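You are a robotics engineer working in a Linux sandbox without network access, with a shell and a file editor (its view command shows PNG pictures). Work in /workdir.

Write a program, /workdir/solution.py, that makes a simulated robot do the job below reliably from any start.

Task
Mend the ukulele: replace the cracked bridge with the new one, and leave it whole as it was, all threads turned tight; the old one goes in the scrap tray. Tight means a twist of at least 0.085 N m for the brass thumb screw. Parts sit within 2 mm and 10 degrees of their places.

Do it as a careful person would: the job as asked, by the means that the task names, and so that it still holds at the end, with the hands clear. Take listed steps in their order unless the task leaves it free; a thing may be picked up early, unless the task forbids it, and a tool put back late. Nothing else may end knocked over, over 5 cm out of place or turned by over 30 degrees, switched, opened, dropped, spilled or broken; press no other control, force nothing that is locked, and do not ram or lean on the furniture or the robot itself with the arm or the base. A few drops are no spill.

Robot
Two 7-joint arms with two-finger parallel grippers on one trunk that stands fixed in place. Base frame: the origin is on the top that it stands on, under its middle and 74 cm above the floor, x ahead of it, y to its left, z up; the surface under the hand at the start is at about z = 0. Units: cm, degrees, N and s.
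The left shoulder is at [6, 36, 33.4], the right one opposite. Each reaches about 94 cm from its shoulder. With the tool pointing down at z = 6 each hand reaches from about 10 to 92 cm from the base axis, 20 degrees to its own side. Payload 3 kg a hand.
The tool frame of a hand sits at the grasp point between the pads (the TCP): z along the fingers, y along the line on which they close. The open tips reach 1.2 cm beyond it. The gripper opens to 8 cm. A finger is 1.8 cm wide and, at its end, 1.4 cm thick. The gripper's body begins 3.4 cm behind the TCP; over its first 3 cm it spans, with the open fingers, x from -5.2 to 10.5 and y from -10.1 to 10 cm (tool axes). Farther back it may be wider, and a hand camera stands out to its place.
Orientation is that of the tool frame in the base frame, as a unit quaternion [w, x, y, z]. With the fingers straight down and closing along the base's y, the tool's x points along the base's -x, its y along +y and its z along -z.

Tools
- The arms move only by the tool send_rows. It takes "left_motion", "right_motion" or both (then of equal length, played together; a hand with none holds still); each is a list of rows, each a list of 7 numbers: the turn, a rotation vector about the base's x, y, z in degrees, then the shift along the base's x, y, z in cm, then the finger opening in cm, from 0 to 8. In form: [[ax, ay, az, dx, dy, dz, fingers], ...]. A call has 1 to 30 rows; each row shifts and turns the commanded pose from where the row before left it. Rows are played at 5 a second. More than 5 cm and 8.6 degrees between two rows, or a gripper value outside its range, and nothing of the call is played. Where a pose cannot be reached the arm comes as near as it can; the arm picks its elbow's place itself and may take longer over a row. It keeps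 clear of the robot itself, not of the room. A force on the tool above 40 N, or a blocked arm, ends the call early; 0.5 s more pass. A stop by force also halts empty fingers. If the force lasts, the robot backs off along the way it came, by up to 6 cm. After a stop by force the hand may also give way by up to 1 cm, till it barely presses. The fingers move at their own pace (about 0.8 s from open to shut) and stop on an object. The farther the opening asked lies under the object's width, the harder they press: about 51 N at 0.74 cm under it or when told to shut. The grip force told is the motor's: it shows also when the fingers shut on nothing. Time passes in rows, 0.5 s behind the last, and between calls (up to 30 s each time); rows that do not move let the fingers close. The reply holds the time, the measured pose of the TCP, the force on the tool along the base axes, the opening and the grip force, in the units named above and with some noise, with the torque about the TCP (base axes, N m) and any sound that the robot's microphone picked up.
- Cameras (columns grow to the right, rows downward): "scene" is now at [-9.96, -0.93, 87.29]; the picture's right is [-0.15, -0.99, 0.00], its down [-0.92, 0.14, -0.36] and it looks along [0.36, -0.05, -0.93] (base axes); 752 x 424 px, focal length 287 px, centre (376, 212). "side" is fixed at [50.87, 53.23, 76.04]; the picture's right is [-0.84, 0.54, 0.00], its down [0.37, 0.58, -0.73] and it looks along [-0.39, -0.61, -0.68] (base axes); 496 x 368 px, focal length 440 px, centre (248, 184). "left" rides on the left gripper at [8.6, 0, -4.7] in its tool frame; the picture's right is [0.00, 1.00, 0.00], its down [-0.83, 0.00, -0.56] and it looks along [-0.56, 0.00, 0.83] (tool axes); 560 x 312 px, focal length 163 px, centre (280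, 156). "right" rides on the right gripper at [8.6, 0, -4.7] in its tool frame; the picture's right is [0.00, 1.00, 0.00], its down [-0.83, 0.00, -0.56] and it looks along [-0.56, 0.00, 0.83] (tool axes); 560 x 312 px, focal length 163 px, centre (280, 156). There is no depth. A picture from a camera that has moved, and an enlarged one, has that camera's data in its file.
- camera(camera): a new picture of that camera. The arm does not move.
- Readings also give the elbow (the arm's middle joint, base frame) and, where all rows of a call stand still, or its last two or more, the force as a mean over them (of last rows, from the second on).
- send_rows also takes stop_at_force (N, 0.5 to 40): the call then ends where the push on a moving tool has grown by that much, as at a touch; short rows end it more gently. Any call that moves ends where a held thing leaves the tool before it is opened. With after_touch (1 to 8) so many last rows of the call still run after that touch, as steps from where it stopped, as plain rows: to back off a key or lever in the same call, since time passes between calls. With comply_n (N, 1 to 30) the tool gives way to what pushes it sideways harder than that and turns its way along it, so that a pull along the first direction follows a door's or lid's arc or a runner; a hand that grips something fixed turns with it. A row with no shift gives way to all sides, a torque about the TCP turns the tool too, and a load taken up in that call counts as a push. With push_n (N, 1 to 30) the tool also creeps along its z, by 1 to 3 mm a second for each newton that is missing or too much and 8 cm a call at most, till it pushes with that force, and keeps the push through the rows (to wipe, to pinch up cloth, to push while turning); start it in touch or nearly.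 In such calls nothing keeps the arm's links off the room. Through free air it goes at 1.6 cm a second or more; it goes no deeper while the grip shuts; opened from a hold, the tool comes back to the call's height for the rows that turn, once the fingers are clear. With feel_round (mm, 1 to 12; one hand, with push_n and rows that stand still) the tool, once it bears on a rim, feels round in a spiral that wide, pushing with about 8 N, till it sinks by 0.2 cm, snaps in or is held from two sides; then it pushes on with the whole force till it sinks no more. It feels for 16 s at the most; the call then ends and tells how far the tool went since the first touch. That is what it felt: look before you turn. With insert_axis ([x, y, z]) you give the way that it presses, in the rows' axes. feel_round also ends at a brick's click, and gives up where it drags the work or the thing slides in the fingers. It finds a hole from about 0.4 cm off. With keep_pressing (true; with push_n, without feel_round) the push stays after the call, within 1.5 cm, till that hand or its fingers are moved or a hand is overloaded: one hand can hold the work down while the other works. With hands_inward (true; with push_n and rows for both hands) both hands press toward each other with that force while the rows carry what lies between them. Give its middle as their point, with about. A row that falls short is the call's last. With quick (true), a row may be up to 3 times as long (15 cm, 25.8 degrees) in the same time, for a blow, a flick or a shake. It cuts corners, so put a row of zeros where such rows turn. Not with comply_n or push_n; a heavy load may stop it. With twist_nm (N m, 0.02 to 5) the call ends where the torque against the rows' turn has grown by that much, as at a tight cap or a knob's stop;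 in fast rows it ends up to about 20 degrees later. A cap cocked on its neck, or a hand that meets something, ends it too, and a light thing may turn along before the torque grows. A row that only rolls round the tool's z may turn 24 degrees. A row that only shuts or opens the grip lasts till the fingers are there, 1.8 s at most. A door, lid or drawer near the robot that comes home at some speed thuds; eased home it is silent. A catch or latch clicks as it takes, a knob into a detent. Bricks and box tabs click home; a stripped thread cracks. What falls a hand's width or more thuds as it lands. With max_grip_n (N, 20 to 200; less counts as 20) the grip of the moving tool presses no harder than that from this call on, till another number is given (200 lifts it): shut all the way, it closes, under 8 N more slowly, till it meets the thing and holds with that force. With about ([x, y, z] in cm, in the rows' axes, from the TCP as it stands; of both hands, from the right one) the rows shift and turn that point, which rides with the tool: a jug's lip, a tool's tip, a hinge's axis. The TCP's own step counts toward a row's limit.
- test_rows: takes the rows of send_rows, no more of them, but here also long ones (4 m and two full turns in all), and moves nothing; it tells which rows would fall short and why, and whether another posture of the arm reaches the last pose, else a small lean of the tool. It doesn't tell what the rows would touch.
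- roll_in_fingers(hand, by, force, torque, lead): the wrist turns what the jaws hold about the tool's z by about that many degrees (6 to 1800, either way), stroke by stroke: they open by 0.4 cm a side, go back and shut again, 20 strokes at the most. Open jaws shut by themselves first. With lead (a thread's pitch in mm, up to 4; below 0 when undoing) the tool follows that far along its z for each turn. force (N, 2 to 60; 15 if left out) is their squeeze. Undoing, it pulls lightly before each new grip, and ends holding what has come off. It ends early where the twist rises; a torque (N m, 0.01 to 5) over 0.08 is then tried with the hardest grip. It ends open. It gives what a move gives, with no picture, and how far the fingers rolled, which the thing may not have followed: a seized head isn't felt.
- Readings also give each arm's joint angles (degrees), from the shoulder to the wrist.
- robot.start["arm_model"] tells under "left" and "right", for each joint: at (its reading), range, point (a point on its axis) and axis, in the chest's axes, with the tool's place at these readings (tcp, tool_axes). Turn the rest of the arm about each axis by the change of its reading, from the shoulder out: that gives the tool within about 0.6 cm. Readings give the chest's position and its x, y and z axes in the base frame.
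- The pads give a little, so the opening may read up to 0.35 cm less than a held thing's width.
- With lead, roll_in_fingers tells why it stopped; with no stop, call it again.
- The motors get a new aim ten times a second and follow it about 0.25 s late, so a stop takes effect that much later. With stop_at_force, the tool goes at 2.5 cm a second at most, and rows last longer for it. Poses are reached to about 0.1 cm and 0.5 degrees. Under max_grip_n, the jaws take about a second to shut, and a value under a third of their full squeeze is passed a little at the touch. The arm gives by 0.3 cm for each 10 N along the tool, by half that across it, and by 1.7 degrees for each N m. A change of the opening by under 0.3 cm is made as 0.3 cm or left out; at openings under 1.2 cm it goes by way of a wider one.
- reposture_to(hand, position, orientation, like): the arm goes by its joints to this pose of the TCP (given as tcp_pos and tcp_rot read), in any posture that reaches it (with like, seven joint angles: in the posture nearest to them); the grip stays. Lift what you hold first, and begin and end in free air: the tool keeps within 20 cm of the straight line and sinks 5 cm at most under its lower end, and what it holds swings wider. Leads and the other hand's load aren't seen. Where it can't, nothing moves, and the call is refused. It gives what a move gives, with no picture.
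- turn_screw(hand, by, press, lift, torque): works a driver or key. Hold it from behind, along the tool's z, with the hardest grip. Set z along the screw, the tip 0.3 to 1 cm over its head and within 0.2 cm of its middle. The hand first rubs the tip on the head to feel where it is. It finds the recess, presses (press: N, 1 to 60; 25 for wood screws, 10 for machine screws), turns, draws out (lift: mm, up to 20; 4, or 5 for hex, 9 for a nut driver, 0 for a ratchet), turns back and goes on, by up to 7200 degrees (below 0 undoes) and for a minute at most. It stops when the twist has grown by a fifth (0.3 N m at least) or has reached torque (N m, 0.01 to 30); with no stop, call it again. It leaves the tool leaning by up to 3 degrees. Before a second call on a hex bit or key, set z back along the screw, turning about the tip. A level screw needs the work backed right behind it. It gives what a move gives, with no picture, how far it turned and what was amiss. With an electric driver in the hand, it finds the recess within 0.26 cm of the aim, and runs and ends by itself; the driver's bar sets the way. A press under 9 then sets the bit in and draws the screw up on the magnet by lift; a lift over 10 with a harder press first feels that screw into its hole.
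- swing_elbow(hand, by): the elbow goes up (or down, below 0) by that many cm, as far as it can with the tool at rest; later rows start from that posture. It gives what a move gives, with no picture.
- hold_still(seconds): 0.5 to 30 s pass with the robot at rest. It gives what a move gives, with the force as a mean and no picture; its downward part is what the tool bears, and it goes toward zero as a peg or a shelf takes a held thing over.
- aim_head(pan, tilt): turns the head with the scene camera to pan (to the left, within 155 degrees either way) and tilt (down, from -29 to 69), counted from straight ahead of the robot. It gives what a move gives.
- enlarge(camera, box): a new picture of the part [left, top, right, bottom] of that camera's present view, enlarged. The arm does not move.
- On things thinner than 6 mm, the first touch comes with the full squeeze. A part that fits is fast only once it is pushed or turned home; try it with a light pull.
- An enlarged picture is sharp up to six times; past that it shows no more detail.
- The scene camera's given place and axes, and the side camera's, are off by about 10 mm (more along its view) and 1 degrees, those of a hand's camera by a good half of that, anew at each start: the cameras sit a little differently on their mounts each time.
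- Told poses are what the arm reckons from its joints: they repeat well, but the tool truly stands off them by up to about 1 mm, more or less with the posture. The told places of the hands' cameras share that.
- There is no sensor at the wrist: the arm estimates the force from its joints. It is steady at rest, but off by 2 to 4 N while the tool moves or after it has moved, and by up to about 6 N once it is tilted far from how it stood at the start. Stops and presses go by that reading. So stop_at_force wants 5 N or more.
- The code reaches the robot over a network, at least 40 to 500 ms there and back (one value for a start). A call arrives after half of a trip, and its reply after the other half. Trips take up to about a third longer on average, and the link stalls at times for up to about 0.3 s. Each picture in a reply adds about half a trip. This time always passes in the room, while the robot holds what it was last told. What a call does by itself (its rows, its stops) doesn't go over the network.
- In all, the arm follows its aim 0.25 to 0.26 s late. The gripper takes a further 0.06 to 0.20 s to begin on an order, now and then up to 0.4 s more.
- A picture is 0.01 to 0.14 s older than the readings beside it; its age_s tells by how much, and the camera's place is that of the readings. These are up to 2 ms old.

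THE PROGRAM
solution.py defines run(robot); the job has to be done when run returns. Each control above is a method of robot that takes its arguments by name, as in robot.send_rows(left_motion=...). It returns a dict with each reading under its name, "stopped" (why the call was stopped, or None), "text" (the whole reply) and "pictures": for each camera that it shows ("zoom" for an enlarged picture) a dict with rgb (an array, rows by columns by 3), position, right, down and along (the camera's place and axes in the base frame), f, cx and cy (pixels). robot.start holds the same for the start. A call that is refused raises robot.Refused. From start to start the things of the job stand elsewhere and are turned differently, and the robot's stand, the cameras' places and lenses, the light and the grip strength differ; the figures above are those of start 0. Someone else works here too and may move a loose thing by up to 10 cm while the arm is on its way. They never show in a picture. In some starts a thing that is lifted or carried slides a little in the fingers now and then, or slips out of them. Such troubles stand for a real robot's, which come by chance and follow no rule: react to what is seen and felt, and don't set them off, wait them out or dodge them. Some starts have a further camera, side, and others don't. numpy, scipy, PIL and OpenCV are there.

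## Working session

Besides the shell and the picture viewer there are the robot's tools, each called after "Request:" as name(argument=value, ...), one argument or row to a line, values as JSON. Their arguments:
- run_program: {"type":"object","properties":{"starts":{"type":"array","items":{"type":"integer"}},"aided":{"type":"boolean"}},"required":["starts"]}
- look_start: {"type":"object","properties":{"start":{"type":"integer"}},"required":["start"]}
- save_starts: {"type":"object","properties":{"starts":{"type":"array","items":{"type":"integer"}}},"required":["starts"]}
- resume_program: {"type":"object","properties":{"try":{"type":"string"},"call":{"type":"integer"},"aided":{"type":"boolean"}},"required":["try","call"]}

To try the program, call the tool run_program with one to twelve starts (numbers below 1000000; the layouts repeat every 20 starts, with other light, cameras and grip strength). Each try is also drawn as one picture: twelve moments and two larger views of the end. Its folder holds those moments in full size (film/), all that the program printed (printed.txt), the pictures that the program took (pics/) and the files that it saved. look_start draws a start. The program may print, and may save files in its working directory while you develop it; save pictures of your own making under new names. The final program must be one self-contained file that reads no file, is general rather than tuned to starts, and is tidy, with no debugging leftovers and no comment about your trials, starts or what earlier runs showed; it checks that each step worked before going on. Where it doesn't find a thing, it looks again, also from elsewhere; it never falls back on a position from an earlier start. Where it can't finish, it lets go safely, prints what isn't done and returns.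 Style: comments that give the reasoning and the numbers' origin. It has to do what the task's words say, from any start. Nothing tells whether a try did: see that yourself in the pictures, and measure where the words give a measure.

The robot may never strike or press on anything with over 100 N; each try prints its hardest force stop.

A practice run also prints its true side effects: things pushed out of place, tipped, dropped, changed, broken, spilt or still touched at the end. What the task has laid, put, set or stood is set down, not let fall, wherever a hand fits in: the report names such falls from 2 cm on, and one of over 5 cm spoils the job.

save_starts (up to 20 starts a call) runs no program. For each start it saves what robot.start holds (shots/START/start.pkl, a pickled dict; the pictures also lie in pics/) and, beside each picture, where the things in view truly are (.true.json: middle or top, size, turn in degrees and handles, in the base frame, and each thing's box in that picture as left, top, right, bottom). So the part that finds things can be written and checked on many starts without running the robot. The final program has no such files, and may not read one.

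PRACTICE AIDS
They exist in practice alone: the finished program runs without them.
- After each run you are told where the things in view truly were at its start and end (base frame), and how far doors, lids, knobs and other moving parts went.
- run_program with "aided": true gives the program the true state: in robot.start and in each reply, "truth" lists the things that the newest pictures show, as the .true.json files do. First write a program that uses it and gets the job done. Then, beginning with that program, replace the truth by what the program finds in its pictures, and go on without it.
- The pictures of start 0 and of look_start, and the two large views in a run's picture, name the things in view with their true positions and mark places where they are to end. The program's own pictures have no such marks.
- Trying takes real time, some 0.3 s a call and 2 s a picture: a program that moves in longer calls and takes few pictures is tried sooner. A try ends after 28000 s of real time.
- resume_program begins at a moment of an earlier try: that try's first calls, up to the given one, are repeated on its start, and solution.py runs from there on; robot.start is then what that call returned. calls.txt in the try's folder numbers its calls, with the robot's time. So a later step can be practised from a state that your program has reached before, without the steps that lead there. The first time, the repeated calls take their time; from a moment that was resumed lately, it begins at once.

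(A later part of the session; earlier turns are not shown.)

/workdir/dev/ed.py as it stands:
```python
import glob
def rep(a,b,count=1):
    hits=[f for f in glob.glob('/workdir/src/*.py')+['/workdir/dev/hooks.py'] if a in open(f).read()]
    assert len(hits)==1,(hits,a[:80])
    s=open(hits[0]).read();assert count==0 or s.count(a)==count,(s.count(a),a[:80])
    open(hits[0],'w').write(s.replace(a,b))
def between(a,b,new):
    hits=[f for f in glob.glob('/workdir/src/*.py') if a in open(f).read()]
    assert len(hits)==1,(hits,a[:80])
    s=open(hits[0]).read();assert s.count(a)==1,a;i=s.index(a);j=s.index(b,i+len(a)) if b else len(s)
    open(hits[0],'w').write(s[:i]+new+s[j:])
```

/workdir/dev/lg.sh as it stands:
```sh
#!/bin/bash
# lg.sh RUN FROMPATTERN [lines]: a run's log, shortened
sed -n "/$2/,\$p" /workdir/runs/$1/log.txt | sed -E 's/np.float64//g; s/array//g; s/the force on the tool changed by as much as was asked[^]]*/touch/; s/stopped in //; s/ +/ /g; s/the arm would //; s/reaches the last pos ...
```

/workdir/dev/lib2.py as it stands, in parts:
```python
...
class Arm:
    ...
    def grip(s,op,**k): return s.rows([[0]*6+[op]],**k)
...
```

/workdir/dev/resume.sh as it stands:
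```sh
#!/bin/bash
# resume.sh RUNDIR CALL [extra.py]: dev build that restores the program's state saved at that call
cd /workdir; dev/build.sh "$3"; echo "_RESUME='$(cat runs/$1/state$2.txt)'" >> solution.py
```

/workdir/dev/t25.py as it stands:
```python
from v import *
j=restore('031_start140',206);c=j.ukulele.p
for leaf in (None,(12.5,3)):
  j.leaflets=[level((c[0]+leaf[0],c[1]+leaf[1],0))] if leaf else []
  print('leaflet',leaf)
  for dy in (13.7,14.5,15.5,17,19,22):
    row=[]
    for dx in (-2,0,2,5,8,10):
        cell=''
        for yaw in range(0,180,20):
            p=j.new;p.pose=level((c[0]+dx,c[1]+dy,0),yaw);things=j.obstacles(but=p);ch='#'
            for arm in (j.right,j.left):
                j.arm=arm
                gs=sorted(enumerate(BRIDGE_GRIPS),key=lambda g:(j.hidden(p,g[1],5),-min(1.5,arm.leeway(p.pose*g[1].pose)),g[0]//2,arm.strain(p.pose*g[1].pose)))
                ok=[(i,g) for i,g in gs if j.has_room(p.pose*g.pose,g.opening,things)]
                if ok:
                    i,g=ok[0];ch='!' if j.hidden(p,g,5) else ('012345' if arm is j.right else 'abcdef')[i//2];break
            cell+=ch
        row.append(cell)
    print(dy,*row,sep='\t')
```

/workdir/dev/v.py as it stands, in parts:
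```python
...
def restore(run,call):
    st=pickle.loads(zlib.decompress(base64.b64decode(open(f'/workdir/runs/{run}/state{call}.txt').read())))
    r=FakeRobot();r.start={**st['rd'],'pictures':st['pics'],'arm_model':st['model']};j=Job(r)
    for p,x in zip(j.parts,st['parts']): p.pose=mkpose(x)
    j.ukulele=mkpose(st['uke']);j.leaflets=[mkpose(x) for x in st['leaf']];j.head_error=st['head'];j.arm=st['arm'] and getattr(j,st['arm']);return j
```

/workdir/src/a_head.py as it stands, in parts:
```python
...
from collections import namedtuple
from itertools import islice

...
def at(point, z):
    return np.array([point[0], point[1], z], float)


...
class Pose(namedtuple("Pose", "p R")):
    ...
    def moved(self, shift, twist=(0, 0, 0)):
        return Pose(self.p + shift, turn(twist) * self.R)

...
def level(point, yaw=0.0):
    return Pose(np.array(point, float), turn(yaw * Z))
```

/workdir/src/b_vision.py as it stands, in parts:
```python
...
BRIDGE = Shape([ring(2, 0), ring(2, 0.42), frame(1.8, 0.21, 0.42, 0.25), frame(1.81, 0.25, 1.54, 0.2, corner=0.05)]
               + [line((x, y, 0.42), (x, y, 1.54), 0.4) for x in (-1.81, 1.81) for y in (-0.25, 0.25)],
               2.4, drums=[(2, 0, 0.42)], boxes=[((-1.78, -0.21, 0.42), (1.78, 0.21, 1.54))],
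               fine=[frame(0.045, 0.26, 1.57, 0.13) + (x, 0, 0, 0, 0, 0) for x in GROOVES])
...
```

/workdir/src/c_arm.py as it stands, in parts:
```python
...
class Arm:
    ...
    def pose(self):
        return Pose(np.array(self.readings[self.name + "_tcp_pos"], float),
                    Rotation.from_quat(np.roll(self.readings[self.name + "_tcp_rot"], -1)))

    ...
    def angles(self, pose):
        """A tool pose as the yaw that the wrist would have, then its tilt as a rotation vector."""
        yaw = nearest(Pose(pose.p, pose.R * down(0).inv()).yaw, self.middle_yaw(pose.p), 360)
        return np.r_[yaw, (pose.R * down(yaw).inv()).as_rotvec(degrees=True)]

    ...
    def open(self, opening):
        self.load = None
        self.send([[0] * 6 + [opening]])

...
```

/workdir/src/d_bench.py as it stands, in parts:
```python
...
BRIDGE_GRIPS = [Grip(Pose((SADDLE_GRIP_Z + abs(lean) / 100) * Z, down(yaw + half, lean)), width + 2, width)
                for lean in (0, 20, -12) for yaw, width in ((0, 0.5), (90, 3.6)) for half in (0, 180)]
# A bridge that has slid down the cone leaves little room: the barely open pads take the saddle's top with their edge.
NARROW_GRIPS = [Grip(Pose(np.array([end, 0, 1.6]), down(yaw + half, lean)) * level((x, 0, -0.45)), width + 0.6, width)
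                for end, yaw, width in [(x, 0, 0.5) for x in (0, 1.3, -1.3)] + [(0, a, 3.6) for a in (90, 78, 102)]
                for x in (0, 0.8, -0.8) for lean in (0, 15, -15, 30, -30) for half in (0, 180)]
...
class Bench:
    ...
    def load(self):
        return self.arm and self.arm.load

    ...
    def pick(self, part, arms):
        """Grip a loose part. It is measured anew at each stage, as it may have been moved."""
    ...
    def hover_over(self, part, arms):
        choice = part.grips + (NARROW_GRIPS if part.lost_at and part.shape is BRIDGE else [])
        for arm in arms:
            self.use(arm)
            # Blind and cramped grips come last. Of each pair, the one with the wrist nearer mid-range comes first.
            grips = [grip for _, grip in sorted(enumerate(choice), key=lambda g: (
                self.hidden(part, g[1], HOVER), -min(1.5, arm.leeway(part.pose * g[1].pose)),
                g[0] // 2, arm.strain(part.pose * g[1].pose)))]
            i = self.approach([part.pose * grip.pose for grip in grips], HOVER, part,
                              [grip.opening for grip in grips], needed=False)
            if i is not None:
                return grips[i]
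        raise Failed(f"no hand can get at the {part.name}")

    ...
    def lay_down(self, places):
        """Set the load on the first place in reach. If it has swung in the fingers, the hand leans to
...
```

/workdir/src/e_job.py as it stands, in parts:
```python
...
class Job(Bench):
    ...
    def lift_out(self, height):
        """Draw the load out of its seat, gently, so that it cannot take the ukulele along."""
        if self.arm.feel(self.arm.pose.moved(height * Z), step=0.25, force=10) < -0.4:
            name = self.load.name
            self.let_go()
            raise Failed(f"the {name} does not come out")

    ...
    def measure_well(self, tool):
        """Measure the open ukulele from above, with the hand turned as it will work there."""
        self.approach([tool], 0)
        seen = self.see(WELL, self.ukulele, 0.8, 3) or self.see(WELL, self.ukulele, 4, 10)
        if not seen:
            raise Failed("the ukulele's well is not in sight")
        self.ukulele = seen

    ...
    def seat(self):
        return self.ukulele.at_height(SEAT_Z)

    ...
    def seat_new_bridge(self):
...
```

```bash
cd /workdir/dev && sed -i "s/    for p,x in zip(j.parts,st\['parts'\]): p.pose=mkpose(x)/&\n    j.left.first_pose,j.right.first_pose=map(mkpose,st['first'])/" v.py && time python3 t25.py; python3 - <<'E'
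import json,glob,numpy as np
for s in range(20):
    d={}
    for f in sorted(glob.glob(f'/workdir/shots/{s}/pics/*.true.json')):
        T=json.load(open(f));T=T if isinstance(T,list) else T.get('things',T)
        d.update({t['name']:t for t in T if 'centre' in t})
    b,l=d['new bridge'],d['resonator leaflet'];a=np.radians(l['yaw']+90);r=np.subtract(b['centre'],l['centre'])[:2]
    print(s,'ahead of leaflet foot',round(-(r@[np.cos(a),np.sin(a)])-9.65,1),'beyond end',round(r@[-np.sin(a),np.cos(a)]-21,1),end=' | ')
E
```

```text
leaflet None
13.7	3332222##	33#2022#1	33#002231	130000311	100002111	100001111
14.5	#312#202#	313002033	312000211	130000311	100000111	100000111
15.5	##1###22#	13300003#	112000011	110000111	100000111	100000111
17	###3###2#	13100001#	110000011	110000011	100000011	000000011
19	#######22	130000003	110000001	100000011	000000000	000000000
22	020213330	000100000	000000000	000000000	000000000	000000000
leaflet (12.5, 3)
13.7	3332222##	33#2022#1	33#002231	#########	#########	#########
14.5	#312#202#	313002033	312000211	#########	#########	#########
15.5	##1###22#	13300003#	112000011	######1##	#4#######	#########
17	###3###2#	13100001#	110000011	#22###1##	#4#######	#########
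19	#######22	130000003	110000001	#02##312#	44#555##4	#########
22	020213330	000100000	000000000	001111120	44#555#e4	#########
0 ahead of leaflet foot 11.7 beyond end 12.2 | 1 ahead of leaflet foot 7.7 beyond end 20.6 | 2 ahead of leaflet foot 12.8 beyond end 15.4 | 3 ahead of leaflet foot 9.8 beyond end -8.5 | 4 ahead of leaflet foot 9.7 beyond end -1.9 | 5 ahead of leaflet foot -2.2 beyond end 10.3 | 6 ahead of leaflet foot 23.4 beyond end 14.5 | 7 ahead of leaflet foot 0.5 beyond end 12.9 | 8 ahead of leaflet foot 18.5 beyond end -9.0 | 9 ahead of leaflet foot 12.9 beyond end 4.9 | 10 ahead of leaflet foot 20.1 beyond end -9.2 | 11 ahead of leaflet foot -2.4 beyond end 6.5 | 12 ahead of leaflet foot 7.7 beyond end 5.0 | 13 ahead of leaflet foot 10.3 beyond end 0.8 | 14 ahead of leaflet foot 17.1 beyond end -6.7 | 15 ahead of leaflet foot 14.8 beyond end 6.3 | 16 ahead of leaflet foot 4.9 beyond end 4.4 | 17 ahead of leaflet foot -2.1 beyond end 12.8 | 18 ahead of leaflet foot 13.5 beyond end 2.4 | 19 ahead of leaflet foot 15.1 beyond end 19.5 | 
real	0m28.867s
user	0m28.972s
sys	0m0.076s
```

```bash
cd /workdir/dev && python3 - <<'E'
from ed import *
rep('''        choice = part.grips + (NARROW_GRIPS if part.lost_at and part.shape is BRIDGE else [])
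        for arm in arms:
''','''        """Take the first hand that can grip the part to above it; tells the grip."""
        for choice, arm in product([part.grips] + [NARROW_GRIPS] * (part.shape is BRIDGE), arms):
''')
rep('from itertools import islice','from itertools import islice, product')
rep('''# A bridge that has slid down the cone leaves little room: the barely open pads take the saddle's top with their edge.''',
    '''# Where a bridge lies against something, the barely open pads take the saddle's top with their edge.''')
E
cat > x_grips.py <<'E'


def _xsteps(j):
    out=[]
    def cycle(arm,grips,refuse):
        def step():
            new=j.new;pick=j.pick;lower=j.lower_bridge
            j.pick=lambda p,arms:pick(p,[arm]);new.grips=grips
            if refuse:
                refuse.pop();j.lower_bridge=lambda:(j.measure_well((j.seat()*new.grip.pose).moved(7*Z)) if 0 else None)
            try: j.seat_new_bridge()
            finally: j.pick=pick;j.lower_bridge=lower;new.grips=BRIDGE_GRIPS
            print('ok',arm.name,new.grip.pose.p.round(1),arm.angles(new.grip.pose).round(0),new.grip.width,(new.pose.p-j.ukulele.p).round(2))
        return step
    def back(dx,dy,yaw):
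        def step():
            if not j.load: j.pick(j.new,[j.right]);j.lift_out(.8)
            c=j.ukulele.p;j.lay_down([level((c[0]+dx,c[1]+dy,0),yaw+h) for h in(0,180)]);j.bridge_rest=None
            j.new.pose=level(at(j.new.pose.p,0),j.new.pose.yaw)
        return step
    B,N=BRIDGE_GRIPS,NARROW_GRIPS
    for k,(arm,g,rf,nxt) in enumerate([(j.right,B[6:8],[],(8,20,10)),(j.left,B,[],(6,21,80)),(j.right,B[4:6],[1],(9,21,120)),(j.right,B[8:10],[],(4,22,30)),(j.left,B[10:12],[],(7,21,0)),
            (j.right,N[42:44]+N,[],(7,21,60)),(j.right,N[136:138]+N,[],(7,21,140)),(j.left,B[2:4],[1],None)]):
        out.append(("seat the new bridge"+(f" {k}" if k else ""),cycle(arm,g,rf)))
        if nxt: out.append((f"back {k}",back(*nxt)))
    return out
Job.steps=_xsteps
E
cd .. && dev/resume.sh 031_start140 206 dev/x_grips.py; cat dev/build.sh
```

```text
1658 solution.py
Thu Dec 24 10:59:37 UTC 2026
#!/bin/bash
# build.sh [final]: concatenates src/ into solution.py (with the logging hooks unless "final")
cd /workdir; cat src/[a-y]_*.py > solution.py
[ "$1" = final ] || cat dev/hooks.py $1 >> solution.py
python3 -c "import solution"; rm -rf __pycache__; wc -l solution.py; date
```

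Request:
resume_program(
  try="031_start140",
  call=206,
)

```text
start 140: the program ran to its end; ended at 1283 s after 534 calls; force stops 0; side effects: none; picture: runs/039_start140/film.png
truly, at the start (base frame, cm): new bridge middle [32.1, 17.3, 0.8], turned -45.0 degrees; cover plate middle [22.0, -2.0, 6.6], turned -90.0 degrees; brass thumb screw middle [22.0, 5.3, 6.2], turned -90.0 degrees; brass thumb screw middle [22.0, -9.3, 6.2], turned -90.0 degrees; scrap tray top [14.0, -25.5, 0.4], turned 90.0 degrees; resonator leaflet middle [50.5, -17.6, 13.3], turned -95.0 degrees; pickup leaflet middle [52.9, 50.0, 13.3], turned -90.0 degrees; black screw coil middle [32.5, 39.0, 0.6], turned -90.0 degrees; resonator ukulele middle [22.0, -17.7, 3.9], turned -90.0 degrees; polish bottle middle [27.5, -53.5, 4.1], turned -90.0 degrees
truly, at the end (base frame, cm): new bridge middle [22.1, -2.0, 5.8], turned -90.0 degrees; cover plate middle [6.0, 17.4, 1.1], turned -155.0 degrees; brass thumb screw middle [16.0, 18.6, 1.6], turned 75.0 degrees; brass thumb screw middle [16.0, 14.5, 1.6], turned 88.0 degrees; cracked bridge middle [13.9, -23.4, 1.2], turned -9.0 degrees; scrap tray top [14.0, -25.5, 0.4], turned 90.0 degrees
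ok right [0.  0.  2.1] [ 90. -20.   0.  -0.] 3.6 [-0.02  0.02 -1.3 ]
ok left [0.  0.  1.8] [-180.   -0.   -0.   -0.] 0.5 [-0.    0.01 -1.3 ]
Could not seat the new bridge 2: the new bridge does not go into its ring
ok right [0.  0.  2.1] [ 0.  0. 20.  0.] 0.5 [ 0.02  0.01 -1.3 ]
ok right [0. 0. 2.] [180.   0.  12.   0.] 0.5 [ 0.05  0.01 -1.3 ]
Could not seat the new bridge 4: the left arm did not get through (out of reach)
Could not seat the new bridge 4: the left arm did not get through (out of reach)
ok left [0.1 0.  2. ] [ 0.  0. 15.  0.] 0.5 [ 0.06 -0.02 -1.3 ]
ok right [ 2.  -0.   2.2] [180.  -0. -15.   0.] 0.5 [ 0.01 -0.03 -1.3 ]
Could not seat the new bridge 6: the new bridge could not be picked up
ok right [ 0.  -0.   2.1] [180.   0.   0.   0.] 0.5 [ 0.06  0.   -1.3 ]
Could not seat the new bridge 7: the new bridge does not go into its ring
ok left [0.  0.  1.8] [-90.  -0.  -0.  -0.] 3.6 [ 0.02  0.07 -1.3 ]
```

```bash
cd /workdir; dev/lg.sh 039_start140 "STEP seat the new bridge 4" 32; echo; dev/lg.sh 039_start140 "STEP seat the new bridge 6" 22
```

```text
847#411 #### STEP seat the new bridge 4
848#412 == pick new bridge cpu14
865#418 short: hort: row 9, 10, 11, 12, 13, 14, 15 (row 9: meet the robot's body; short by 1.2 cm and 0.0 degrees; another postur
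865#419 short: hort: row 11, 12 (row 11: joint 4 at its end (1 is at the shoulder); short by 2.0 cm and 1.0 degrees; another posture of the arm
865#420 short: hort: row 13, 14 (row 13: joint 4 at its end (1 is at the shoulder); short by 0.6 cm and 0.0 degrees; another posture of the arm
865#421 short: hort: row 8, 9, 10, 11, 12, 13, 14, 15 (row 8: meet the robot's body; short by 0.7 cm and 0.0 degrees; another pos
865#422 short: hort: row 9, 10, 11, 12, 13, 14, 15, 16 (row 9: meet the robot's body; short by 0.4 cm and 0.0 degrees; another po
865#423 short: hort: row 10, 11, 12, 13, 14, 15, 16, 17 (row 10: joint 2, 4 at its end (1 is at the shoulder); short by 1.7 cm and 0.0 degrees;
869#427 short: hort: row 9, 10, 11, 12, 13, 14, 15 (row 9: meet the robot's body; short by 1.2 cm and 0.0 degrees; another postur
869#428 short: hort: row 11, 12 (row 11: joint 4 at its end (1 is at the shoulder); short by 1.8 cm and 1.0 degrees; another posture of the arm
869#429 short: hort: row 13, 14 (row 13: joint 4 at its end (1 is at the shoulder); short by 0.6 cm and 0.0 degrees; another posture of the arm
869#430 short: hort: row 8, 9, 10, 11, 12, 13, 14, 15 (row 8: meet the robot's body; short by 0.6 cm and 0.0 degrees; another pos
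869#431 short: hort: row 9, 10, 11, 12, 13, 14, 15, 16 (row 9: meet the robot's body; short by 0.4 cm and 0.0 degrees; another po
869#432 short: hort: row 10, 11, 12, 13, 14, 15, 16, 17 (row 10: joint 2, 4 at its end (1 is at the shoulder); short by 1.7 cm and 0.0 degrees;
869#432 approach (None, 'left', ([32.02, 2.7 , 44.19]), ([-52., -0., 0., 0.]), [49, -25, 3, 128, 1, 77, -1])
878#434 approach (0, 'left', ([26.18, 19.92, 7.04]), ([-150., -0., 0., -0.]), [-22, -74, 102, 172, 99, 72, -165])
878#435 m040_BRIDGE r 1.5 ly [26.15 19.96 0. ] y29.6 t0.0 s0.83
881#437 m041_BRIDGE r 0.4 ly [26.13 19.94 0. ] y29.9 t0.0 s0.73
886#439 shut (([26.03, 19.98, 2.07]), 0.42, 30.2)
886#440 short: hort: row 3, 7 (row 3: joint 4 at its end (1 is at the shoulder); short by 2.2 cm and 0.0 degrees; another posture of the arm re
886#441 short: hort: row 3, 6 (row 3: joint 4 at its end (1 is at the shoulder); short by 2.2 cm and 0.0 degrees; another posture of the arm re
886#442 short: hort: row 3, 5 (row 3: joint 4 at its end (1 is at the shoulder); short by 2.2 cm and 0.0 degrees; another posture of the arm re
886#443 short: hort: row 3, 9 (row 3: joint 4 at its end (1 is at the shoulder); short by 2.0 cm and 0.0 degrees; another posture of the arm re
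886#444 short: hort: row 3, 9 (row 3: joint 4 at its end (1 is at the shoulder); short by 2.0 cm and 0.0 degrees; another posture of the arm re
886#445 short: hort: row 3 (row 3: joint 4 at its end (1 is at the shoulder); short by 2.5 cm and 0.0 degrees; another posture of the arm reach
886#446 short: hort: row 3 (row 3: joint 4 at its end (1 is at the shoulder); short by 2.2 cm and 0.0 degrees; another posture of the arm reach
886#447 short: hort: row 3 (row 3: joint 4 at its end (1 is at the shoulder); short by 2.2 cm and 0.0 degrees; another posture of the arm reach
886#448 short: hort: row 3, 5 (row 3: joint 4 at its end (1 is at the shoulder); short by 2.2 cm and 0.0 degrees; another posture of the arm re
886#449 short: hort: row 3 (row 3: joint 4 at its end (1 is at the shoulder); short by 2.0 cm and 0.0 degrees; another posture of the arm reach
886#450 short: hort: row 3, 9 (row 3: joint 4 at its end (1 is at the shoulder); short by 2.0 cm and 0.0 degrees; another posture of the arm re
886#451 short: hort: row 3 (row 3: joint 4 at its end (1 is at the shoulder); short by 2.5 cm and 0.0 degrees; another posture of the arm reach
890#452 ! send_rows ['left hand out of reach, approached as far as the arm can: row 3 (row 3: joint 4 at its end (1 is at the should'] [26.18, 19.93, 10.83] [-0.1, -0.4, 

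1065#599 #### STEP seat the new bridge 6
1066#600 == pick new bridge cpu27
1072#602 approach (0, 'right', ([29.45, 18.59, 7.42]), ([138., -20., -22., 0.]), [116, 50, -47, 106, 10, 51, -68])
1072#603 m061_BRIDGE r 1.5 ly [29.1 18.94 0. ] y60.0 t0.0 s0.75
1075#605 m062_BRIDGE r 0.4 ly [29.12 18.94 0. ] y60.2 t0.0 s0.71
1080#607 shut (([29.49, 18.67, 2.33]), 0.0, 6.3)
1085#611 approach (0, 'right', ([29.53, 18.67, 7.35]), ([138., -20., -23., 0.]), [109, 46, -39, 106, 0, 50, -62])
1085#612 m063_BRIDGE r 1.5 ly [28.04 20.92 0. ] y47.6 t0.0 s0.24
1086#613 == find new bridge cpu29
1086#615 m064_BRIDGE r 1.0 ly [28.05 20.92 0. ] y-64.4 t0.0 s0.77
1092#617 approach (0, 'right', ([28.5 , 21.05, 7.41]), ([194., 7., -29., -0.]), [108, 39, -38, 122, -21, 14, -94])
1092#618 m065_BRIDGE r 1.5 ly [28.08 20.93 0. ] y115.7 t0.0 s0.80
1095#620 m066_BRIDGE r 0.4 ly [28.09 20.94 0. ] y115.7 t0.0 s0.72
1100#622 shut (([28.6 , 21.05, 2.44]), 0.0, 15.2)
1105#626 approach (0, 'right', ([28.5 , 21.08, 7.39]), ([194., 7., -29., -0.]), [109, 39, -38, 122, -20, 13, -95])
1105#627 m067_BRIDGE r 1.5 ly [27.85 17.63 0. ] y112.5 t0.0 s0.08
1107#628 == find new bridge cpu31
1107#630 m068_BRIDGE r 1.0 ly [25.63 20.78 0. ] y-0.4 t0.0 s0.81
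1115#632 approach (0, 'right', ([25.45, 20.19, 7.33]), ([ 77., -29., 7., 0.]), [98, 52, -33, 87, 21, 80, -19])
1115#633 m069_BRIDGE r 1.5 ly [25.67 20.79 0. ] y179.8 t0.0 s0.77
1118#635 m070_BRIDGE r 0.4 ly [25.69 20.79 0. ] y179.8 t0.0 s0.77
1123#637 shut (([25.62, 20.31, 2.44]), 0.0, 0.0)
```

```bash
cd /workdir && dev/build.sh && cat dev/sum.sh dev/slides.py
```

```text
1631 solution.py
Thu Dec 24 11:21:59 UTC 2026
#!/bin/bash
date; for r in /workdir/runs/$1*; do echo "${r##*/} $(grep STEP $r/log.txt | tail -1) picks $(grep -c '== pick' $r/log.txt) surveys $(grep -c '== survey' $r/log.txt) setdowns $(grep -c set_down $r/log.txt) short $(grep -c short: $r/log.txt)"; grep -E "XXXX|passed its limit|[sS]ound" $r/log.txt | cut -c1-200 | head -5; done
import sys,glob,re,numpy as np
for pat in sys.argv[1:]:
  for r in sorted(glob.glob(f'/workdir/runs/{pat}*/log.txt')):
    step='';out=[];last=None;steps=0
    for l in open(r):
        if 'STEP' in l: step=l.split('STEP')[1].strip();last=None;steps+=1
        if 'measure_load' in l:
            v=np.array([float(x) for x in re.findall(r'-?\d+\.\d*',l.split('measure_load')[1])])
            if (abs(v[0])>.25 or np.abs(v[3:5]).max()>5 or (('screw' in step and abs(v[2]-1.38)>.22) or ('plate' in step and abs(v[2]-1.5)>.25) or ('bridge' in step and abs(v[2]-1.85)>.25))) and last is None:
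                last=v;out.append(f"{step[:28]} {v[[0,2]]} {v[4]:.0f}")
        if 'slipped' in l: out.append('DROP '+step)
        if '== find' in l: out.append('find '+l.split('find')[1][:10])
    print(r.split('/')[-2],steps,'|'.join(out))
```

Request:
run_program(
  starts=[184,185,186,187,188,189,190,191,192,193,194,199],
)

```text
start 184: the program ran to its end; ended at 715 s after 289 calls; force stops 0; side effects: none; picture: runs/040_start184/film.png
truly, at the start (base frame, cm): new bridge middle [33.8, 16.3, 0.8], turned -15.0 degrees; cover plate middle [32.0, -2.0, 6.6], turned -90.0 degrees; brass thumb screw middle [32.0, 5.3, 6.2], turned -90.0 degrees; brass thumb screw middle [32.0, -9.3, 6.2], turned -90.0 degrees; cracked bridge middle [32.0, -2.0, 5.8], turned -90.0 degrees; scrap tray top [24.0, -25.5, 0.4], turned 90.0 degrees; resonator leaflet middle [53.8, -2.1, 13.3], turned -88.0 degrees; polish bottle middle [37.5, -53.5, 4.1], turned -90.0 degrees; resonator ukulele middle [32.0, -17.7, 3.9], turned -90.0 degrees; scrap tray middle [24.0, -25.5, 1.1], turned -90.0 degrees
truly, at the end (base frame, cm): new bridge middle [39.6, 15.1, 0.8], turned -13.0 degrees; cover plate middle [16.0, 17.4, 1.1], turned -155.0 degrees; brass thumb screw middle [25.9, 18.6, 1.6], turned 91.0 degrees; brass thumb screw middle [26.0, 14.6, 1.6], turned 110.0 degrees; cracked bridge middle [22.9, -25.4, 1.2], turned -59.0 degrees; scrap tray top [24.0, -25.5, 0.4], turned 90.0 degrees
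Could not seat the new bridge: no hand can get at the new bridge
Could not seat the new bridge: no hand can get at the new bridge
Could not seat the new bridge: no hand can get at the new bridge
Could not seat the new bridge: no hand can get at the new bridge
Not done: seat the new bridge; put the cover plate on; put the neck screw in; start the neck screw; put the tail screw in; start the tail screw; tighten the tail screw; tighten the neck screw

start 185: the program ran to its end; ended at 991 s after 363 calls; force stops 0; side effects: none; picture: runs/040_start185/film.png
truly, at the start (base frame, cm): new bridge middle [35.9, 13.6, 0.8], turned -12.0 degrees; cover plate middle [22.0, -2.0, 6.6], turned -90.0 degrees; brass thumb screw middle [22.0, 5.3, 6.2], turned -90.0 degrees; brass thumb screw middle [22.0, -9.3, 6.2], turned -90.0 degrees; scrap tray top [14.0, -25.5, 0.4], turned 90.0 degrees; resonator leaflet middle [45.0, -17.3, 13.3], turned -87.0 degrees; polish bottle middle [27.5, -53.5, 4.1], turned -90.0 degrees; resonator ukulele middle [22.0, -17.7, 3.9], turned -90.0 degrees
truly, at the end (base frame, cm): new bridge middle [22.0, -2.1, 5.8], turned 89.0 degrees; cover plate middle [22.0, -2.2, 6.6], turned -91.0 degrees; brass thumb screw middle [22.1, 5.2, 6.2], turned 59.0 degrees; brass thumb screw middle [21.9, -9.4, 6.2], turned 94.0 degrees; cracked bridge middle [13.8, -23.4, 1.2], turned -9.0 degrees; scrap tray top [14.0, -25.5, 0.4], turned 90.0 degrees

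start 186: the program ran to its end; ended at 841 s after 361 calls; force stops 0; side effects: none; picture: runs/040_start186/film.png
truly, at the start (base frame, cm): new bridge middle [24.1, 21.8, 0.8], turned 51.0 degrees; cover plate middle [22.0, -2.0, 6.6], turned -90.0 degrees; brass thumb screw middle [22.0, 5.3, 6.2], turned -90.0 degrees; brass thumb screw middle [22.0, -9.3, 6.2], turned -90.0 degrees; scrap tray top [14.0, -25.5, 0.4], turned 90.0 degrees; resonator leaflet middle [47.6, -20.6, 13.3], turned -104.0 degrees; polish bottle middle [27.5, -53.5, 4.1], turned -90.0 degrees; black screw coil middle [32.5, 39.0, 0.6], turned -90.0 degrees; pickup leaflet middle [52.9, 50.0, 13.3], turned -90.0 degrees; duster middle [43.9, -64.2, 2.5], its own corners [[45.2, -54.6, 0.1], [40.9, -63.3, 0.1], [43.8, -70.8, 0.1], [42.8, -60.4, 4.2]], 16% lying open; scrap tray middle [14.0, -25.5, 1.1], turned -90.0 degrees; resonator ukulele middle [22.0, -17.7, 3.9], turned -90.0 degrees
truly, at the end (base frame, cm): new bridge middle [22.1, -2.2, 5.8], turned 89.0 degrees; cover plate middle [22.1, -2.1, 6.6], turned -91.0 degrees; brass thumb screw middle [22.2, 5.1, 6.2], turned 87.0 degrees; brass thumb screw middle [21.9, -9.5, 6.2], turned 57.0 degrees; cracked bridge middle [13.7, -23.4, 1.2], turned -9.0 degrees; scrap tray top [14.0, -25.5, 0.4], turned 90.0 degrees

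start 187: the program ran to its end; ended at 975 s after 361 calls; force stops 0; side effects: none; picture: runs/040_start187/film.png
truly, at the start (base frame, cm): new bridge middle [31.2, 20.4, 0.8], turned 81.0 degrees; cover plate middle [22.0, -2.0, 6.6], turned -90.0 degrees; brass thumb screw middle [22.0, -9.3, 6.2], turned -90.0 degrees; scrap tray top [14.0, -25.5, 0.4], turned 90.0 degrees; resonator leaflet middle [47.6, -11.0, 13.3], turned -79.0 degrees; pickup leaflet middle [52.9, 50.0, 13.3], turned -90.0 degrees; duster middle [43.9, -64.2, 2.5], its own corners [[45.2, -54.6, 0.1], [40.9, -63.3, 0.1], [43.8, -70.8, 0.1], [42.8, -60.4, 4.2]], 16% lying open; polish bottle middle [27.5, -53.5, 4.1], turned -90.0 degrees; black screw coil middle [32.5, 39.0, 0.6], turned -90.0 degrees
truly, at the end (base frame, cm): new bridge middle [22.1, -2.2, 5.8], turned 89.0 degrees; cover plate middle [22.1, -2.2, 6.6], turned -91.0 degrees; brass thumb screw middle [21.9, -9.4, 6.2], turned 78.0 degrees; cracked bridge middle [13.2, -23.5, 1.2], turned -8.0 degrees; scrap tray top [14.0, -25.5, 0.4], turned 90.0 degrees

start 188: the program ran to its end; ended at 913 s after 358 calls; force stops 0; side effects: none; picture: runs/040_start188/film.png
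truly, at the start (base frame, cm): new bridge middle [33.9, 12.9, 0.8], turned -128.0 degrees; cover plate middle [32.0, -2.0, 6.6], turned -90.0 degrees; brass thumb screw middle [32.0, 5.3, 6.2], turned -90.0 degrees; brass thumb screw middle [32.0, -9.3, 6.2], turned -90.0 degrees; cracked bridge middle [32.0, -2.0, 5.8], turned -90.0 degrees; scrap tray top [24.0, -25.5, 0.4], turned 90.0 degrees; resonator leaflet middle [61.6, -0.2, 13.3], turned -92.0 degrees; polish bottle middle [37.5, -53.5, 4.1], turned -90.0 degrees; resonator ukulele middle [32.0, -17.7, 3.9], turned -90.0 degrees; scrap tray middle [24.0, -25.5, 1.1], turned -90.0 degrees; pickup leaflet middle [62.9, 50.0, 13.3], turned -90.0 degrees; duster middle [53.9, -64.3, 2.5], its own corners [[55.1, -54.6, 0.1], [50.9, -63.3, 0.1], [53.8, -70.9, 0.1], [52.7, -60.4, 4.2]], 16% lying open
truly, at the end (base frame, cm): new bridge middle [32.0, -2.3, 5.8], turned -91.0 degrees; cover plate middle [32.0, -2.3, 6.6], turned -91.0 degrees; brass thumb screw middle [32.0, 5.1, 6.2], turned 61.0 degrees; brass thumb screw middle [31.9, -9.5, 6.2], turned 92.0 degrees; cracked bridge middle [23.0, -25.5, 1.2], turned -59.0 degrees; scrap tray top [24.0, -25.5, 0.4], turned 90.0 degrees

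start 189: the program ran to its end; ended at 1063 s after 386 calls; force stops 0; side effects: none; picture: runs/040_start189/film.png
truly, at the start (base frame, cm): new bridge middle [29.3, 23.1, 0.8], turned -155.0 degrees; cover plate middle [27.0, -2.0, 6.6], turned -90.0 degrees; brass thumb screw middle [27.0, 5.3, 6.2], turned -90.0 degrees; brass thumb screw middle [27.0, -9.3, 6.2], turned -90.0 degrees; cracked bridge middle [27.0, -2.0, 5.8], turned -90.0 degrees; scrap tray top [19.0, -25.5, 0.4], turned 90.0 degrees; resonator leaflet middle [54.8, 0.1, 13.3], turned -83.0 degrees; pickup leaflet middle [57.9, 50.0, 13.3], turned -90.0 degrees; polish bottle middle [32.5, -53.5, 4.1], turned -90.0 degrees; black screw coil middle [37.5, 39.0, 0.6], turned -90.0 degrees; oil vial middle [26.0, -54.5, 3.0], turned -90.0 degrees; duster middle [48.9, -64.3, 2.5], its own corners [[50.1, -54.6, 0.1], [45.9, -63.3, 0.1], [48.8, -70.9, 0.1], [47.7, -60.4, 4.2]], 16% lying open
truly, at the end (base frame, cm): new bridge middle [27.0, -2.2, 5.8], turned -91.0 degrees; cover plate middle [27.1, -2.2, 6.6], turned -91.0 degrees; brass thumb screw middle [27.1, 5.1, 6.2], turned 80.0 degrees; brass thumb screw middle [26.9, -9.5, 6.2], turned 62.0 degrees; cracked bridge middle [18.8, -23.1, 1.2], turned -74.0 degrees; scrap tray top [19.0, -25.4, 0.4], turned 90.0 degrees

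start 190: the program ran to its end; ended at 984 s after 365 calls; force stops 0; side effects: none; picture: runs/040_start190/film.png
truly, at the start (base frame, cm): new bridge middle [22.2, 13.9, 0.8], turned -41.0 degrees; cover plate middle [22.0, -2.0, 6.6], turned -90.0 degrees; brass thumb screw middle [22.0, 5.3, 6.2], turned -90.0 degrees; brass thumb screw middle [22.0, -9.3, 6.2], turned -90.0 degrees; scrap tray top [14.0, -25.5, 0.4], turned 90.0 degrees; resonator leaflet middle [49.0, -3.4, 13.3], turned -101.0 degrees; resonator ukulele middle [22.0, -17.7, 3.9], turned -90.0 degrees; polish bottle middle [27.5, -53.5, 4.1], turned -90.0 degrees; duster middle [43.9, -64.3, 2.5], its own corners [[45.1, -54.6, 0.1], [40.9, -63.3, 0.1], [43.8, -70.9, 0.1], [42.7, -60.4, 4.2]], 16% lying open; black screw coil middle [32.5, 39.0, 0.6], turned -90.0 degrees
truly, at the end (base frame, cm): new bridge middle [22.0, -2.2, 5.8], turned 89.0 degrees; cover plate middle [21.9, -2.2, 6.6], turned -91.0 degrees; brass thumb screw middle [22.1, 5.1, 6.2], turned 69.0 degrees; brass thumb screw middle [21.9, -9.5, 6.2], turned 68.0 degrees; cracked bridge middle [12.9, -23.5, 1.2], turned -9.0 degrees; scrap tray top [14.0, -25.5, 0.4], turned 90.0 degrees

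start 191: the program ran to its end; ended at 790 s after 374 calls; force stops 0; side effects: none; picture: runs/040_start191/film.png
truly, at the start (base frame, cm): new bridge middle [42.0, 17.2, 0.8], turned 131.0 degrees; cover plate middle [27.0, 3.0, 6.6], turned -90.0 degrees; brass thumb screw middle [27.0, 10.3, 6.2], turned -90.0 degrees; brass thumb screw middle [27.0, -4.3, 6.2], turned -90.0 degrees; cracked bridge middle [27.0, 3.0, 5.8], turned -90.0 degrees; scrap tray top [19.0, -20.5, 0.4], turned 90.0 degrees; resonator leaflet middle [48.3, -10.5, 13.3], turned -92.0 degrees; pickup leaflet middle [57.9, 55.0, 13.3], turned -90.0 degrees; black screw coil middle [37.5, 44.0, 0.6], turned -90.0 degrees; polish bottle middle [32.5, -48.5, 4.1], turned -90.0 degrees; resonator ukulele middle [27.0, -12.7, 3.9], turned -90.0 degrees; duster middle [48.9, -59.3, 2.5], its own corners [[50.1, -49.6, 0.1], [45.9, -58.3, 0.1], [48.8, -65.9, 0.1], [47.7, -55.4, 4.2]], 16% lying open; scrap tray middle [19.0, -20.5, 1.1], turned -90.0 degrees; oil vial middle [26.0, -49.5, 3.0], turned -90.0 degrees; open nickel cover middle [38.0, 55.0, 0.9], turned -90.0 degrees
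truly, at the end (base frame, cm): new bridge middle [42.0, 17.2, 0.8], turned 131.0 degrees; cover plate middle [26.9, 2.9, 6.6], turned -89.0 degrees; brass thumb screw middle [21.0, 23.6, 1.6], turned 108.0 degrees; brass thumb screw middle [21.0, 19.1, 2.1], turned -168.0 degrees; cracked bridge middle [27.0, 2.9, 5.8], turned -89.0 degrees; scrap tray top [19.0, -20.5, 0.4], turned 90.0 degrees
Could not put the neck screw in the stand: the thumb screw has slipped out of the fingers
Could not put the neck screw in the stand: a fallen thumb screw is not in sight
Could not put the neck screw in the stand: a fallen thumb screw is not in sight
Could not put the neck screw in the stand: the fallen thumb screw is not where it was
Not done: put the neck screw in the stand; take off the cover plate; put the cracked bridge in the scrap tray; seat the new bridge; put the cover plate on; put the neck screw in; start the neck screw; put the tail screw in; start the tail screw; tighten the tail screw; tighten the neck screw

start 192: the program ran to its end; ended at 925 s after 366 calls; force stops 0; side effects: none; picture: runs/040_start192/film.png
truly, at the start (base frame, cm): new bridge middle [33.4, 22.4, 0.8], turned -15.0 degrees; cover plate middle [27.0, 3.0, 6.6], turned -90.0 degrees; brass thumb screw middle [27.0, 10.3, 6.2], turned -90.0 degrees; brass thumb screw middle [27.0, -4.3, 6.2], turned -90.0 degrees; cracked bridge middle [27.0, 3.0, 5.8], turned -90.0 degrees; scrap tray top [19.0, -20.5, 0.4], turned 90.0 degrees; resonator leaflet middle [51.2, -3.3, 13.3], turned -89.0 degrees; pickup leaflet middle [57.8, 55.0, 13.3], turned -90.0 degrees; black screw coil middle [37.5, 44.0, 0.6], turned -90.0 degrees; open nickel cover middle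 [38.0, 55.0, 0.9], turned -90.0 degrees; polish bottle middle [32.5, -48.5, 4.1], turned -90.0 degrees; resonator ukulele middle [27.0, -12.7, 3.9], turned -90.0 degrees
truly, at the end (base frame, cm): new bridge middle [27.0, 2.7, 5.8], turned 90.0 degrees; cover plate middle [27.0, 2.8, 6.6], turned -91.0 degrees; brass thumb screw middle [27.1, 10.1, 6.2], turned 29.0 degrees; brass thumb screw middle [26.9, -4.5, 6.2], turned 77.0 degrees; cracked bridge middle [17.9, -20.3, 1.2], turned -72.0 degrees; scrap tray top [19.0, -20.5, 0.4], turned 90.0 degrees

start 193: the program ran to its end; ended at 912 s after 381 calls; force stops 0; side effects: none; picture: runs/040_start193/film.png
truly, at the start (base frame, cm): new bridge middle [35.4, 21.1, 0.8], turned 86.0 degrees; cover plate middle [27.0, 3.0, 6.6], turned -90.0 degrees; brass thumb screw middle [27.0, 10.3, 6.2], turned -90.0 degrees; brass thumb screw middle [27.0, -4.3, 6.2], turned -90.0 degrees; cracked bridge middle [27.0, 3.0, 5.8], turned -90.0 degrees; scrap tray top [19.0, -20.5, 0.4], turned 90.0 degrees; black screw coil middle [37.5, 44.0, 0.6], turned -90.0 degrees; pickup leaflet middle [57.9, 55.0, 13.3], turned -90.0 degrees; resonator leaflet middle [52.1, -3.3, 13.3], turned -98.0 degrees; open nickel cover middle [38.0, 55.0, 0.9], turned -90.0 degrees; pickup base plate middle [29.1, 53.7, 2.4], turned -90.0 degrees; resonator ukulele middle [27.0, -12.7, 3.9], turned -90.0 degrees
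truly, at the end (base frame, cm): new bridge middle [27.0, 2.9, 5.8], turned 90.0 degrees; cover plate middle [27.0, 2.9, 6.6], turned -90.0 degrees; brass thumb screw middle [27.0, 10.1, 6.2], turned 34.0 degrees; brass thumb screw middle [26.9, -4.5, 6.2], turned 66.0 degrees; cracked bridge middle [18.0, -20.3, 1.2], turned -62.0 degrees; scrap tray top [19.0, -20.5, 0.4], turned 90.0 degrees
Could not put the neck screw in the stand: the thumb screw has slipped out of the fingers

start 194: the program ran to its end; ended at 860 s after 370 calls; force stops 0; side effects: none; picture: runs/040_start194/film.png
truly, at the start (base frame, cm): new bridge middle [23.4, 13.0, 0.8], turned 97.0 degrees; cover plate middle [22.0, -2.0, 6.6], turned -90.0 degrees; brass thumb screw middle [22.0, 5.3, 6.2], turned -90.0 degrees; brass thumb screw middle [22.0, -9.3, 6.2], turned -90.0 degrees; cracked bridge middle [22.0, -2.0, 5.8], turned -90.0 degrees; scrap tray top [14.0, -25.5, 0.4], turned 90.0 degrees; resonator leaflet middle [46.6, -6.6, 13.3], turned -102.0 degrees; polish bottle middle [27.5, -53.5, 4.1], turned -90.0 degrees; pickup leaflet middle [52.9, 50.0, 13.3], turned -90.0 degrees
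truly, at the end (base frame, cm): new bridge middle [22.1, -2.0, 5.8], turned 89.0 degrees; cover plate middle [22.1, -2.1, 6.6], turned -91.0 degrees; brass thumb screw middle [22.1, 5.2, 6.2], turned 66.0 degrees; brass thumb screw middle [22.0, -9.3, 6.2], turned 74.0 degrees; cracked bridge middle [12.9, -23.6, 1.2], turned -9.0 degrees; scrap tray top [14.0, -25.5, 0.4], turned 90.0 degrees

start 199: the program ran to its end; ended at 955 s after 369 calls; force stops 1, the hardest at 40 N; side effects: none; picture: runs/040_start199/film.png
truly, at the start (base frame, cm): new bridge middle [23.3, 18.6, 0.8], turned 137.0 degrees; cover plate middle [22.0, -2.0, 6.6], turned -90.0 degrees; brass thumb screw middle [22.0, 5.3, 6.2], turned -90.0 degrees; brass thumb screw middle [22.0, -9.3, 6.2], turned -90.0 degrees; cracked bridge middle [22.0, -2.0, 5.8], turned -90.0 degrees; scrap tray top [14.0, -25.5, 0.4], turned 90.0 degrees; resonator leaflet middle [49.4, -21.0, 13.3], turned -88.0 degrees; pickup leaflet middle [52.9, 50.0, 13.3], turned -90.0 degrees; duster middle [43.9, -64.2, 2.5], its own corners [[45.2, -54.6, 0.1], [40.9, -63.3, 0.1], [43.8, -70.8, 0.1], [42.8, -60.4, 4.2]], 16% lying open; black screw coil middle [32.5, 39.0, 0.6], turned -90.0 degrees; polish bottle middle [27.5, -53.5, 4.1], turned -90.0 degrees
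truly, at the end (base frame, cm): new bridge middle [22.0, -2.1, 5.8], turned -91.0 degrees; cover plate middle [22.0, -2.2, 6.6], turned -91.0 degrees; brass thumb screw middle [22.2, 5.1, 6.2], turned 29.0 degrees; brass thumb screw middle [21.9, -9.5, 6.2], turned 62.0 degrees; cracked bridge middle [15.1, -23.5, 1.2], turned -48.0 degrees; scrap tray top [14.0, -25.5, 0.4], turned 90.0 degrees
Could not tighten the neck screw: the hand met something while turning a thumb screw
```

```bash
cd /workdir
dev/sum.sh 040 | cut -c1-190; python3 dev/slides.py 040; dev/lg.sh 040_start191 "STEP put the neck screw in the stand" 24; echo; dev/lg.sh 040_start193 "STEP put the neck screw in the stand" 12; echo; dev/lg.sh 031_start142 "STEP put the .* screw in the stand" 80 | grep -B5 XXXX
```

```text
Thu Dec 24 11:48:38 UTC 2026
040_start184 707#284 #### STEP get the hands clear picks 8 surveys 2 setdowns 3 short 0
570#223 XXXX Failed('no hand can get at the new bridge') ['seat_new_bridge', 'pick', 'hover_over']
615#243 XXXX Failed('no hand can get at the new bridge') ['seat_new_bridge', 'pick', 'hover_over']
663#264 XXXX Failed('no hand can get at the new bridge') ['seat_new_bridge', 'pick', 'hover_over']
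707#284 XXXX Failed('no hand can get at the new bridge') ['seat_new_bridge', 'pick', 'hover_over']
040_start185 981#359 #### STEP get the hands clear picks 8 surveys 2 setdowns 7 short 0
040_start186 833#357 #### STEP get the hands clear picks 8 surveys 2 setdowns 8 short 0
040_start187 965#357 #### STEP get the hands clear picks 8 surveys 2 setdowns 7 short 0
040_start188 904#354 #### STEP get the hands clear picks 8 surveys 2 setdowns 7 short 0
040_start189 1052#382 #### STEP get the hands clear picks 9 surveys 2 setdowns 10 short 0
040_start190 974#361 #### STEP get the hands clear picks 8 surveys 2 setdowns 8 short 0
040_start191 780#369 #### STEP get the hands clear picks 3 surveys 1 setdowns 1 short 0
357#127 XXXX Failed('the thumb screw has slipped out of the fingers') ['stow_screw', 'over_hole', 'approach', 'move', 'send', 'call']
516#221 XXXX Failed('a fallen thumb screw is not in sight') ['stow_screw', 'take_screw', 'take_stray', 'find_stray']
671#313 XXXX Failed('a fallen thumb screw is not in sight') ['stow_screw', 'take_screw', 'take_stray', 'find_stray']
780#369 XXXX Failed('the fallen thumb screw is not where it was') ['stow_screw', 'take_screw', 'take_stray', 'pick', 'find']
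040_start192 916#362 #### STEP get the hands clear picks 8 surveys 2 setdowns 7 short 1
040_start193 903#377 #### STEP get the hands clear picks 9 surveys 2 setdowns 9 short 0
361#131 XXXX Failed('the thumb screw has slipped out of the fingers') ['stow_screw', 'insert_screw', 'move', 'send', 'call']
040_start194 852#366 #### STEP get the hands clear picks 8 surveys 2 setdowns 7 short 0
040_start199 945#365 #### STEP get the hands clear picks 8 surveys 2 setdowns 7 short 2
896#346   ! send_rows ['stopped in row 11 (right hand): the force on the tool passed its limit at 40 N (the readings are from after th'] [21.9, -9.45, 7.76] [2.0, -2.4, 0.1] 1.22
896#346 XXXX Failed('the hand met something while turning a thumb screw') ['tighten', 'spin']
040_start184 12 find  new bridg
040_start185 19 seat the new bridge [-0.69  1.98] -0|put the neck screw in [-0.16  1.71] -0
040_start186 19 
040_start187 19 
040_start188 19 
040_start189 19 find  cover pla|put the cover plate on [-1.67  2.23] -0
040_start190 19 
040_start191 9 DROP put the neck screw in the stand|find  fallen th
040_start192 19 take off the cover plate [-0.42  1.44] -29|put the cover plate on [0.47 1.69] -0
040_start193 19 DROP put the neck screw in the stand|put the cover plate on [0.29 1.59] 0
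040_start194 19 
040_start199 19 
338#114 #### STEP put the neck screw in the stand
342#116 approach (0, 'right', ([27.04, -4.4 , 13.17]), ([90., -0., 0., -0.]), [74, -4, -18, 160, -3, 24, -32])
342#117 m058_HEAD r 0.8 ly [27.05 -4.4 6.81] y-0.1 t0.0 s0.83
342#117 == pick thumb screw cpu61
344#119 approach (0, 'right', ([27.04, -4.43, 13.26]), ([90., -0., 0., -0.]), [74, -5, -18, 160, -3, 25, -32])
344#120 m059_HEAD r 1.5 ly [27.07 -4.39 6.81] y-0.1 t0.0 s0.88
347#122 m060_HEAD r 0.4 ly [27.05 -4.38 6.81] y-0.2 t0.0 s0.89
352#124 shut (([27.04, -4.45, 8.21]), 1.29, 27.0)
357#127 ! send_rows ['row 12 (right hand): the held thing left the tool; the commanded pose is now the measured one'] [20.93, 19.54, 8.0] [-1.4, -0.5, 1.7] 0.23
357#127 XXXX Failed('the thumb screw has slipped out of the fingers') ['stow_screw', 'over_hole', 'approach', 'move', 'send', 'call']
362#130 approach (0, 'right', ([26.99, -4.36, 13.22]), ([90., -0., 0., 0.]), [72, -4, -16, 160, -3, 24, -32])
362#131 m061_HEAD r 0.8 ly [27.17 -5.03 6.81] y-0.0 t0.0 s0.12
364#133 approach (0, 'right', ([26.98, -4.34, 13.22]), ([90., -0., 0., 0.]), [72, -4, -16, 160, -3, 24, -32])
364#134 m062_HEAD r 0.8 ly [26.89 -5.02 6.82] y-0.0 t0.0 s0.15
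368#136 approach (0, 'right', ([20.9 , 19.55, 8.01]), ([90., 0., -0., 0.]), [84, 28, -9, 122, 8, 31, -20])
368#137 m063_HEAD r 0.8 ly [20.97 18.92 1.6 ] y-0.1 t0.0 s0.36
388#148 approach (0, 'right', ([20.98, 18.78, 14.64]), ([120., -0., 0., -0.]), [63, 19, 12, 123, -6, 38, -41])
388#149 m065_TOPPLED r 1.5 ly [22.34 17.85 1.6 ] y-1.8 t0.0 s0.39
393#151 approach (0, 'right', ([20.94, 18.82, 14.61]), ([230., 0., 0., -0.]), [46, 22, 29, 123, -16, 39, -144])
393#152 m066_TOPPLED r 1.5 ly [20.82 18.61 1.6 ] y-108.5 t0.0 s0.42
402#155 approach (0, 'right', ([21. , 18.83, 14.64]), ([10., 0., 0., 0.]), [80, 19, -5, 123, 3, 38, 62])
402#156 m067_TOPPLED r 1.5 ly [19.37 18.38 1.6 ] y-89.7 t0.0 s0.38
408#158 approach (0, 'right', ([25.99, -6.1 , 19.01]), ([101., 0., -0., -0.]), [69, -19, -14, 162, -8, 36, -40])
408#159 m068_TOPPLED r 1.5 ly [25.61 -8.01 6.1 ] y-91.0 t0.0 s0.26

340#116 #### STEP put the neck screw in the stand
344#118 approach (0, 'right', ([26.9 , -4.35, 13.21]), ([90., -0., -0., -0.]), [73, -4, -17, 160, -3, 24, -31])
344#119 m058_HEAD r 0.8 ly [26.9 -4.41 6.8 ] y-0.1 t0.0 s0.81
344#119 == pick thumb screw cpu63
346#121 approach (0, 'right', ([26.9 , -4.35, 13.21]), ([90., -0., -0., -0.]), [73, -4, -17, 160, -3, 24, -31])
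346#122 m059_HEAD r 1.5 ly [26.91 -4.4 6.8 ] y-0.1 t0.0 s0.80
349#124 m060_HEAD r 0.4 ly [26.88 -4.41 6.8 ] y-0.2 t0.0 s0.88
353#126 shut (([26.9 , -4.47, 8.21]), 1.28, 25.5)
359#129 approach (0, 'right', ([20.89, 19.64, 7.96]), ([90., 0., 0., -0.]), [86, 28, -10, 121, 10, 31, -21])
359#130 m061_STAND r 1.4 ly [20.95 21.46 0. ] y-0.3 t0.0 s0.59
361#131 ! send_rows ['row 5 (right hand): the held thing left the tool; the commanded pose is now the measured one'] [20.97, 19.44, 4.9] [2.2, -1.5, 0.7] 0.09
361#131 XXXX Failed('the thumb screw has slipped out of the fingers') ['stow_screw', 'insert_screw', 'move', 'send', 'call']
```

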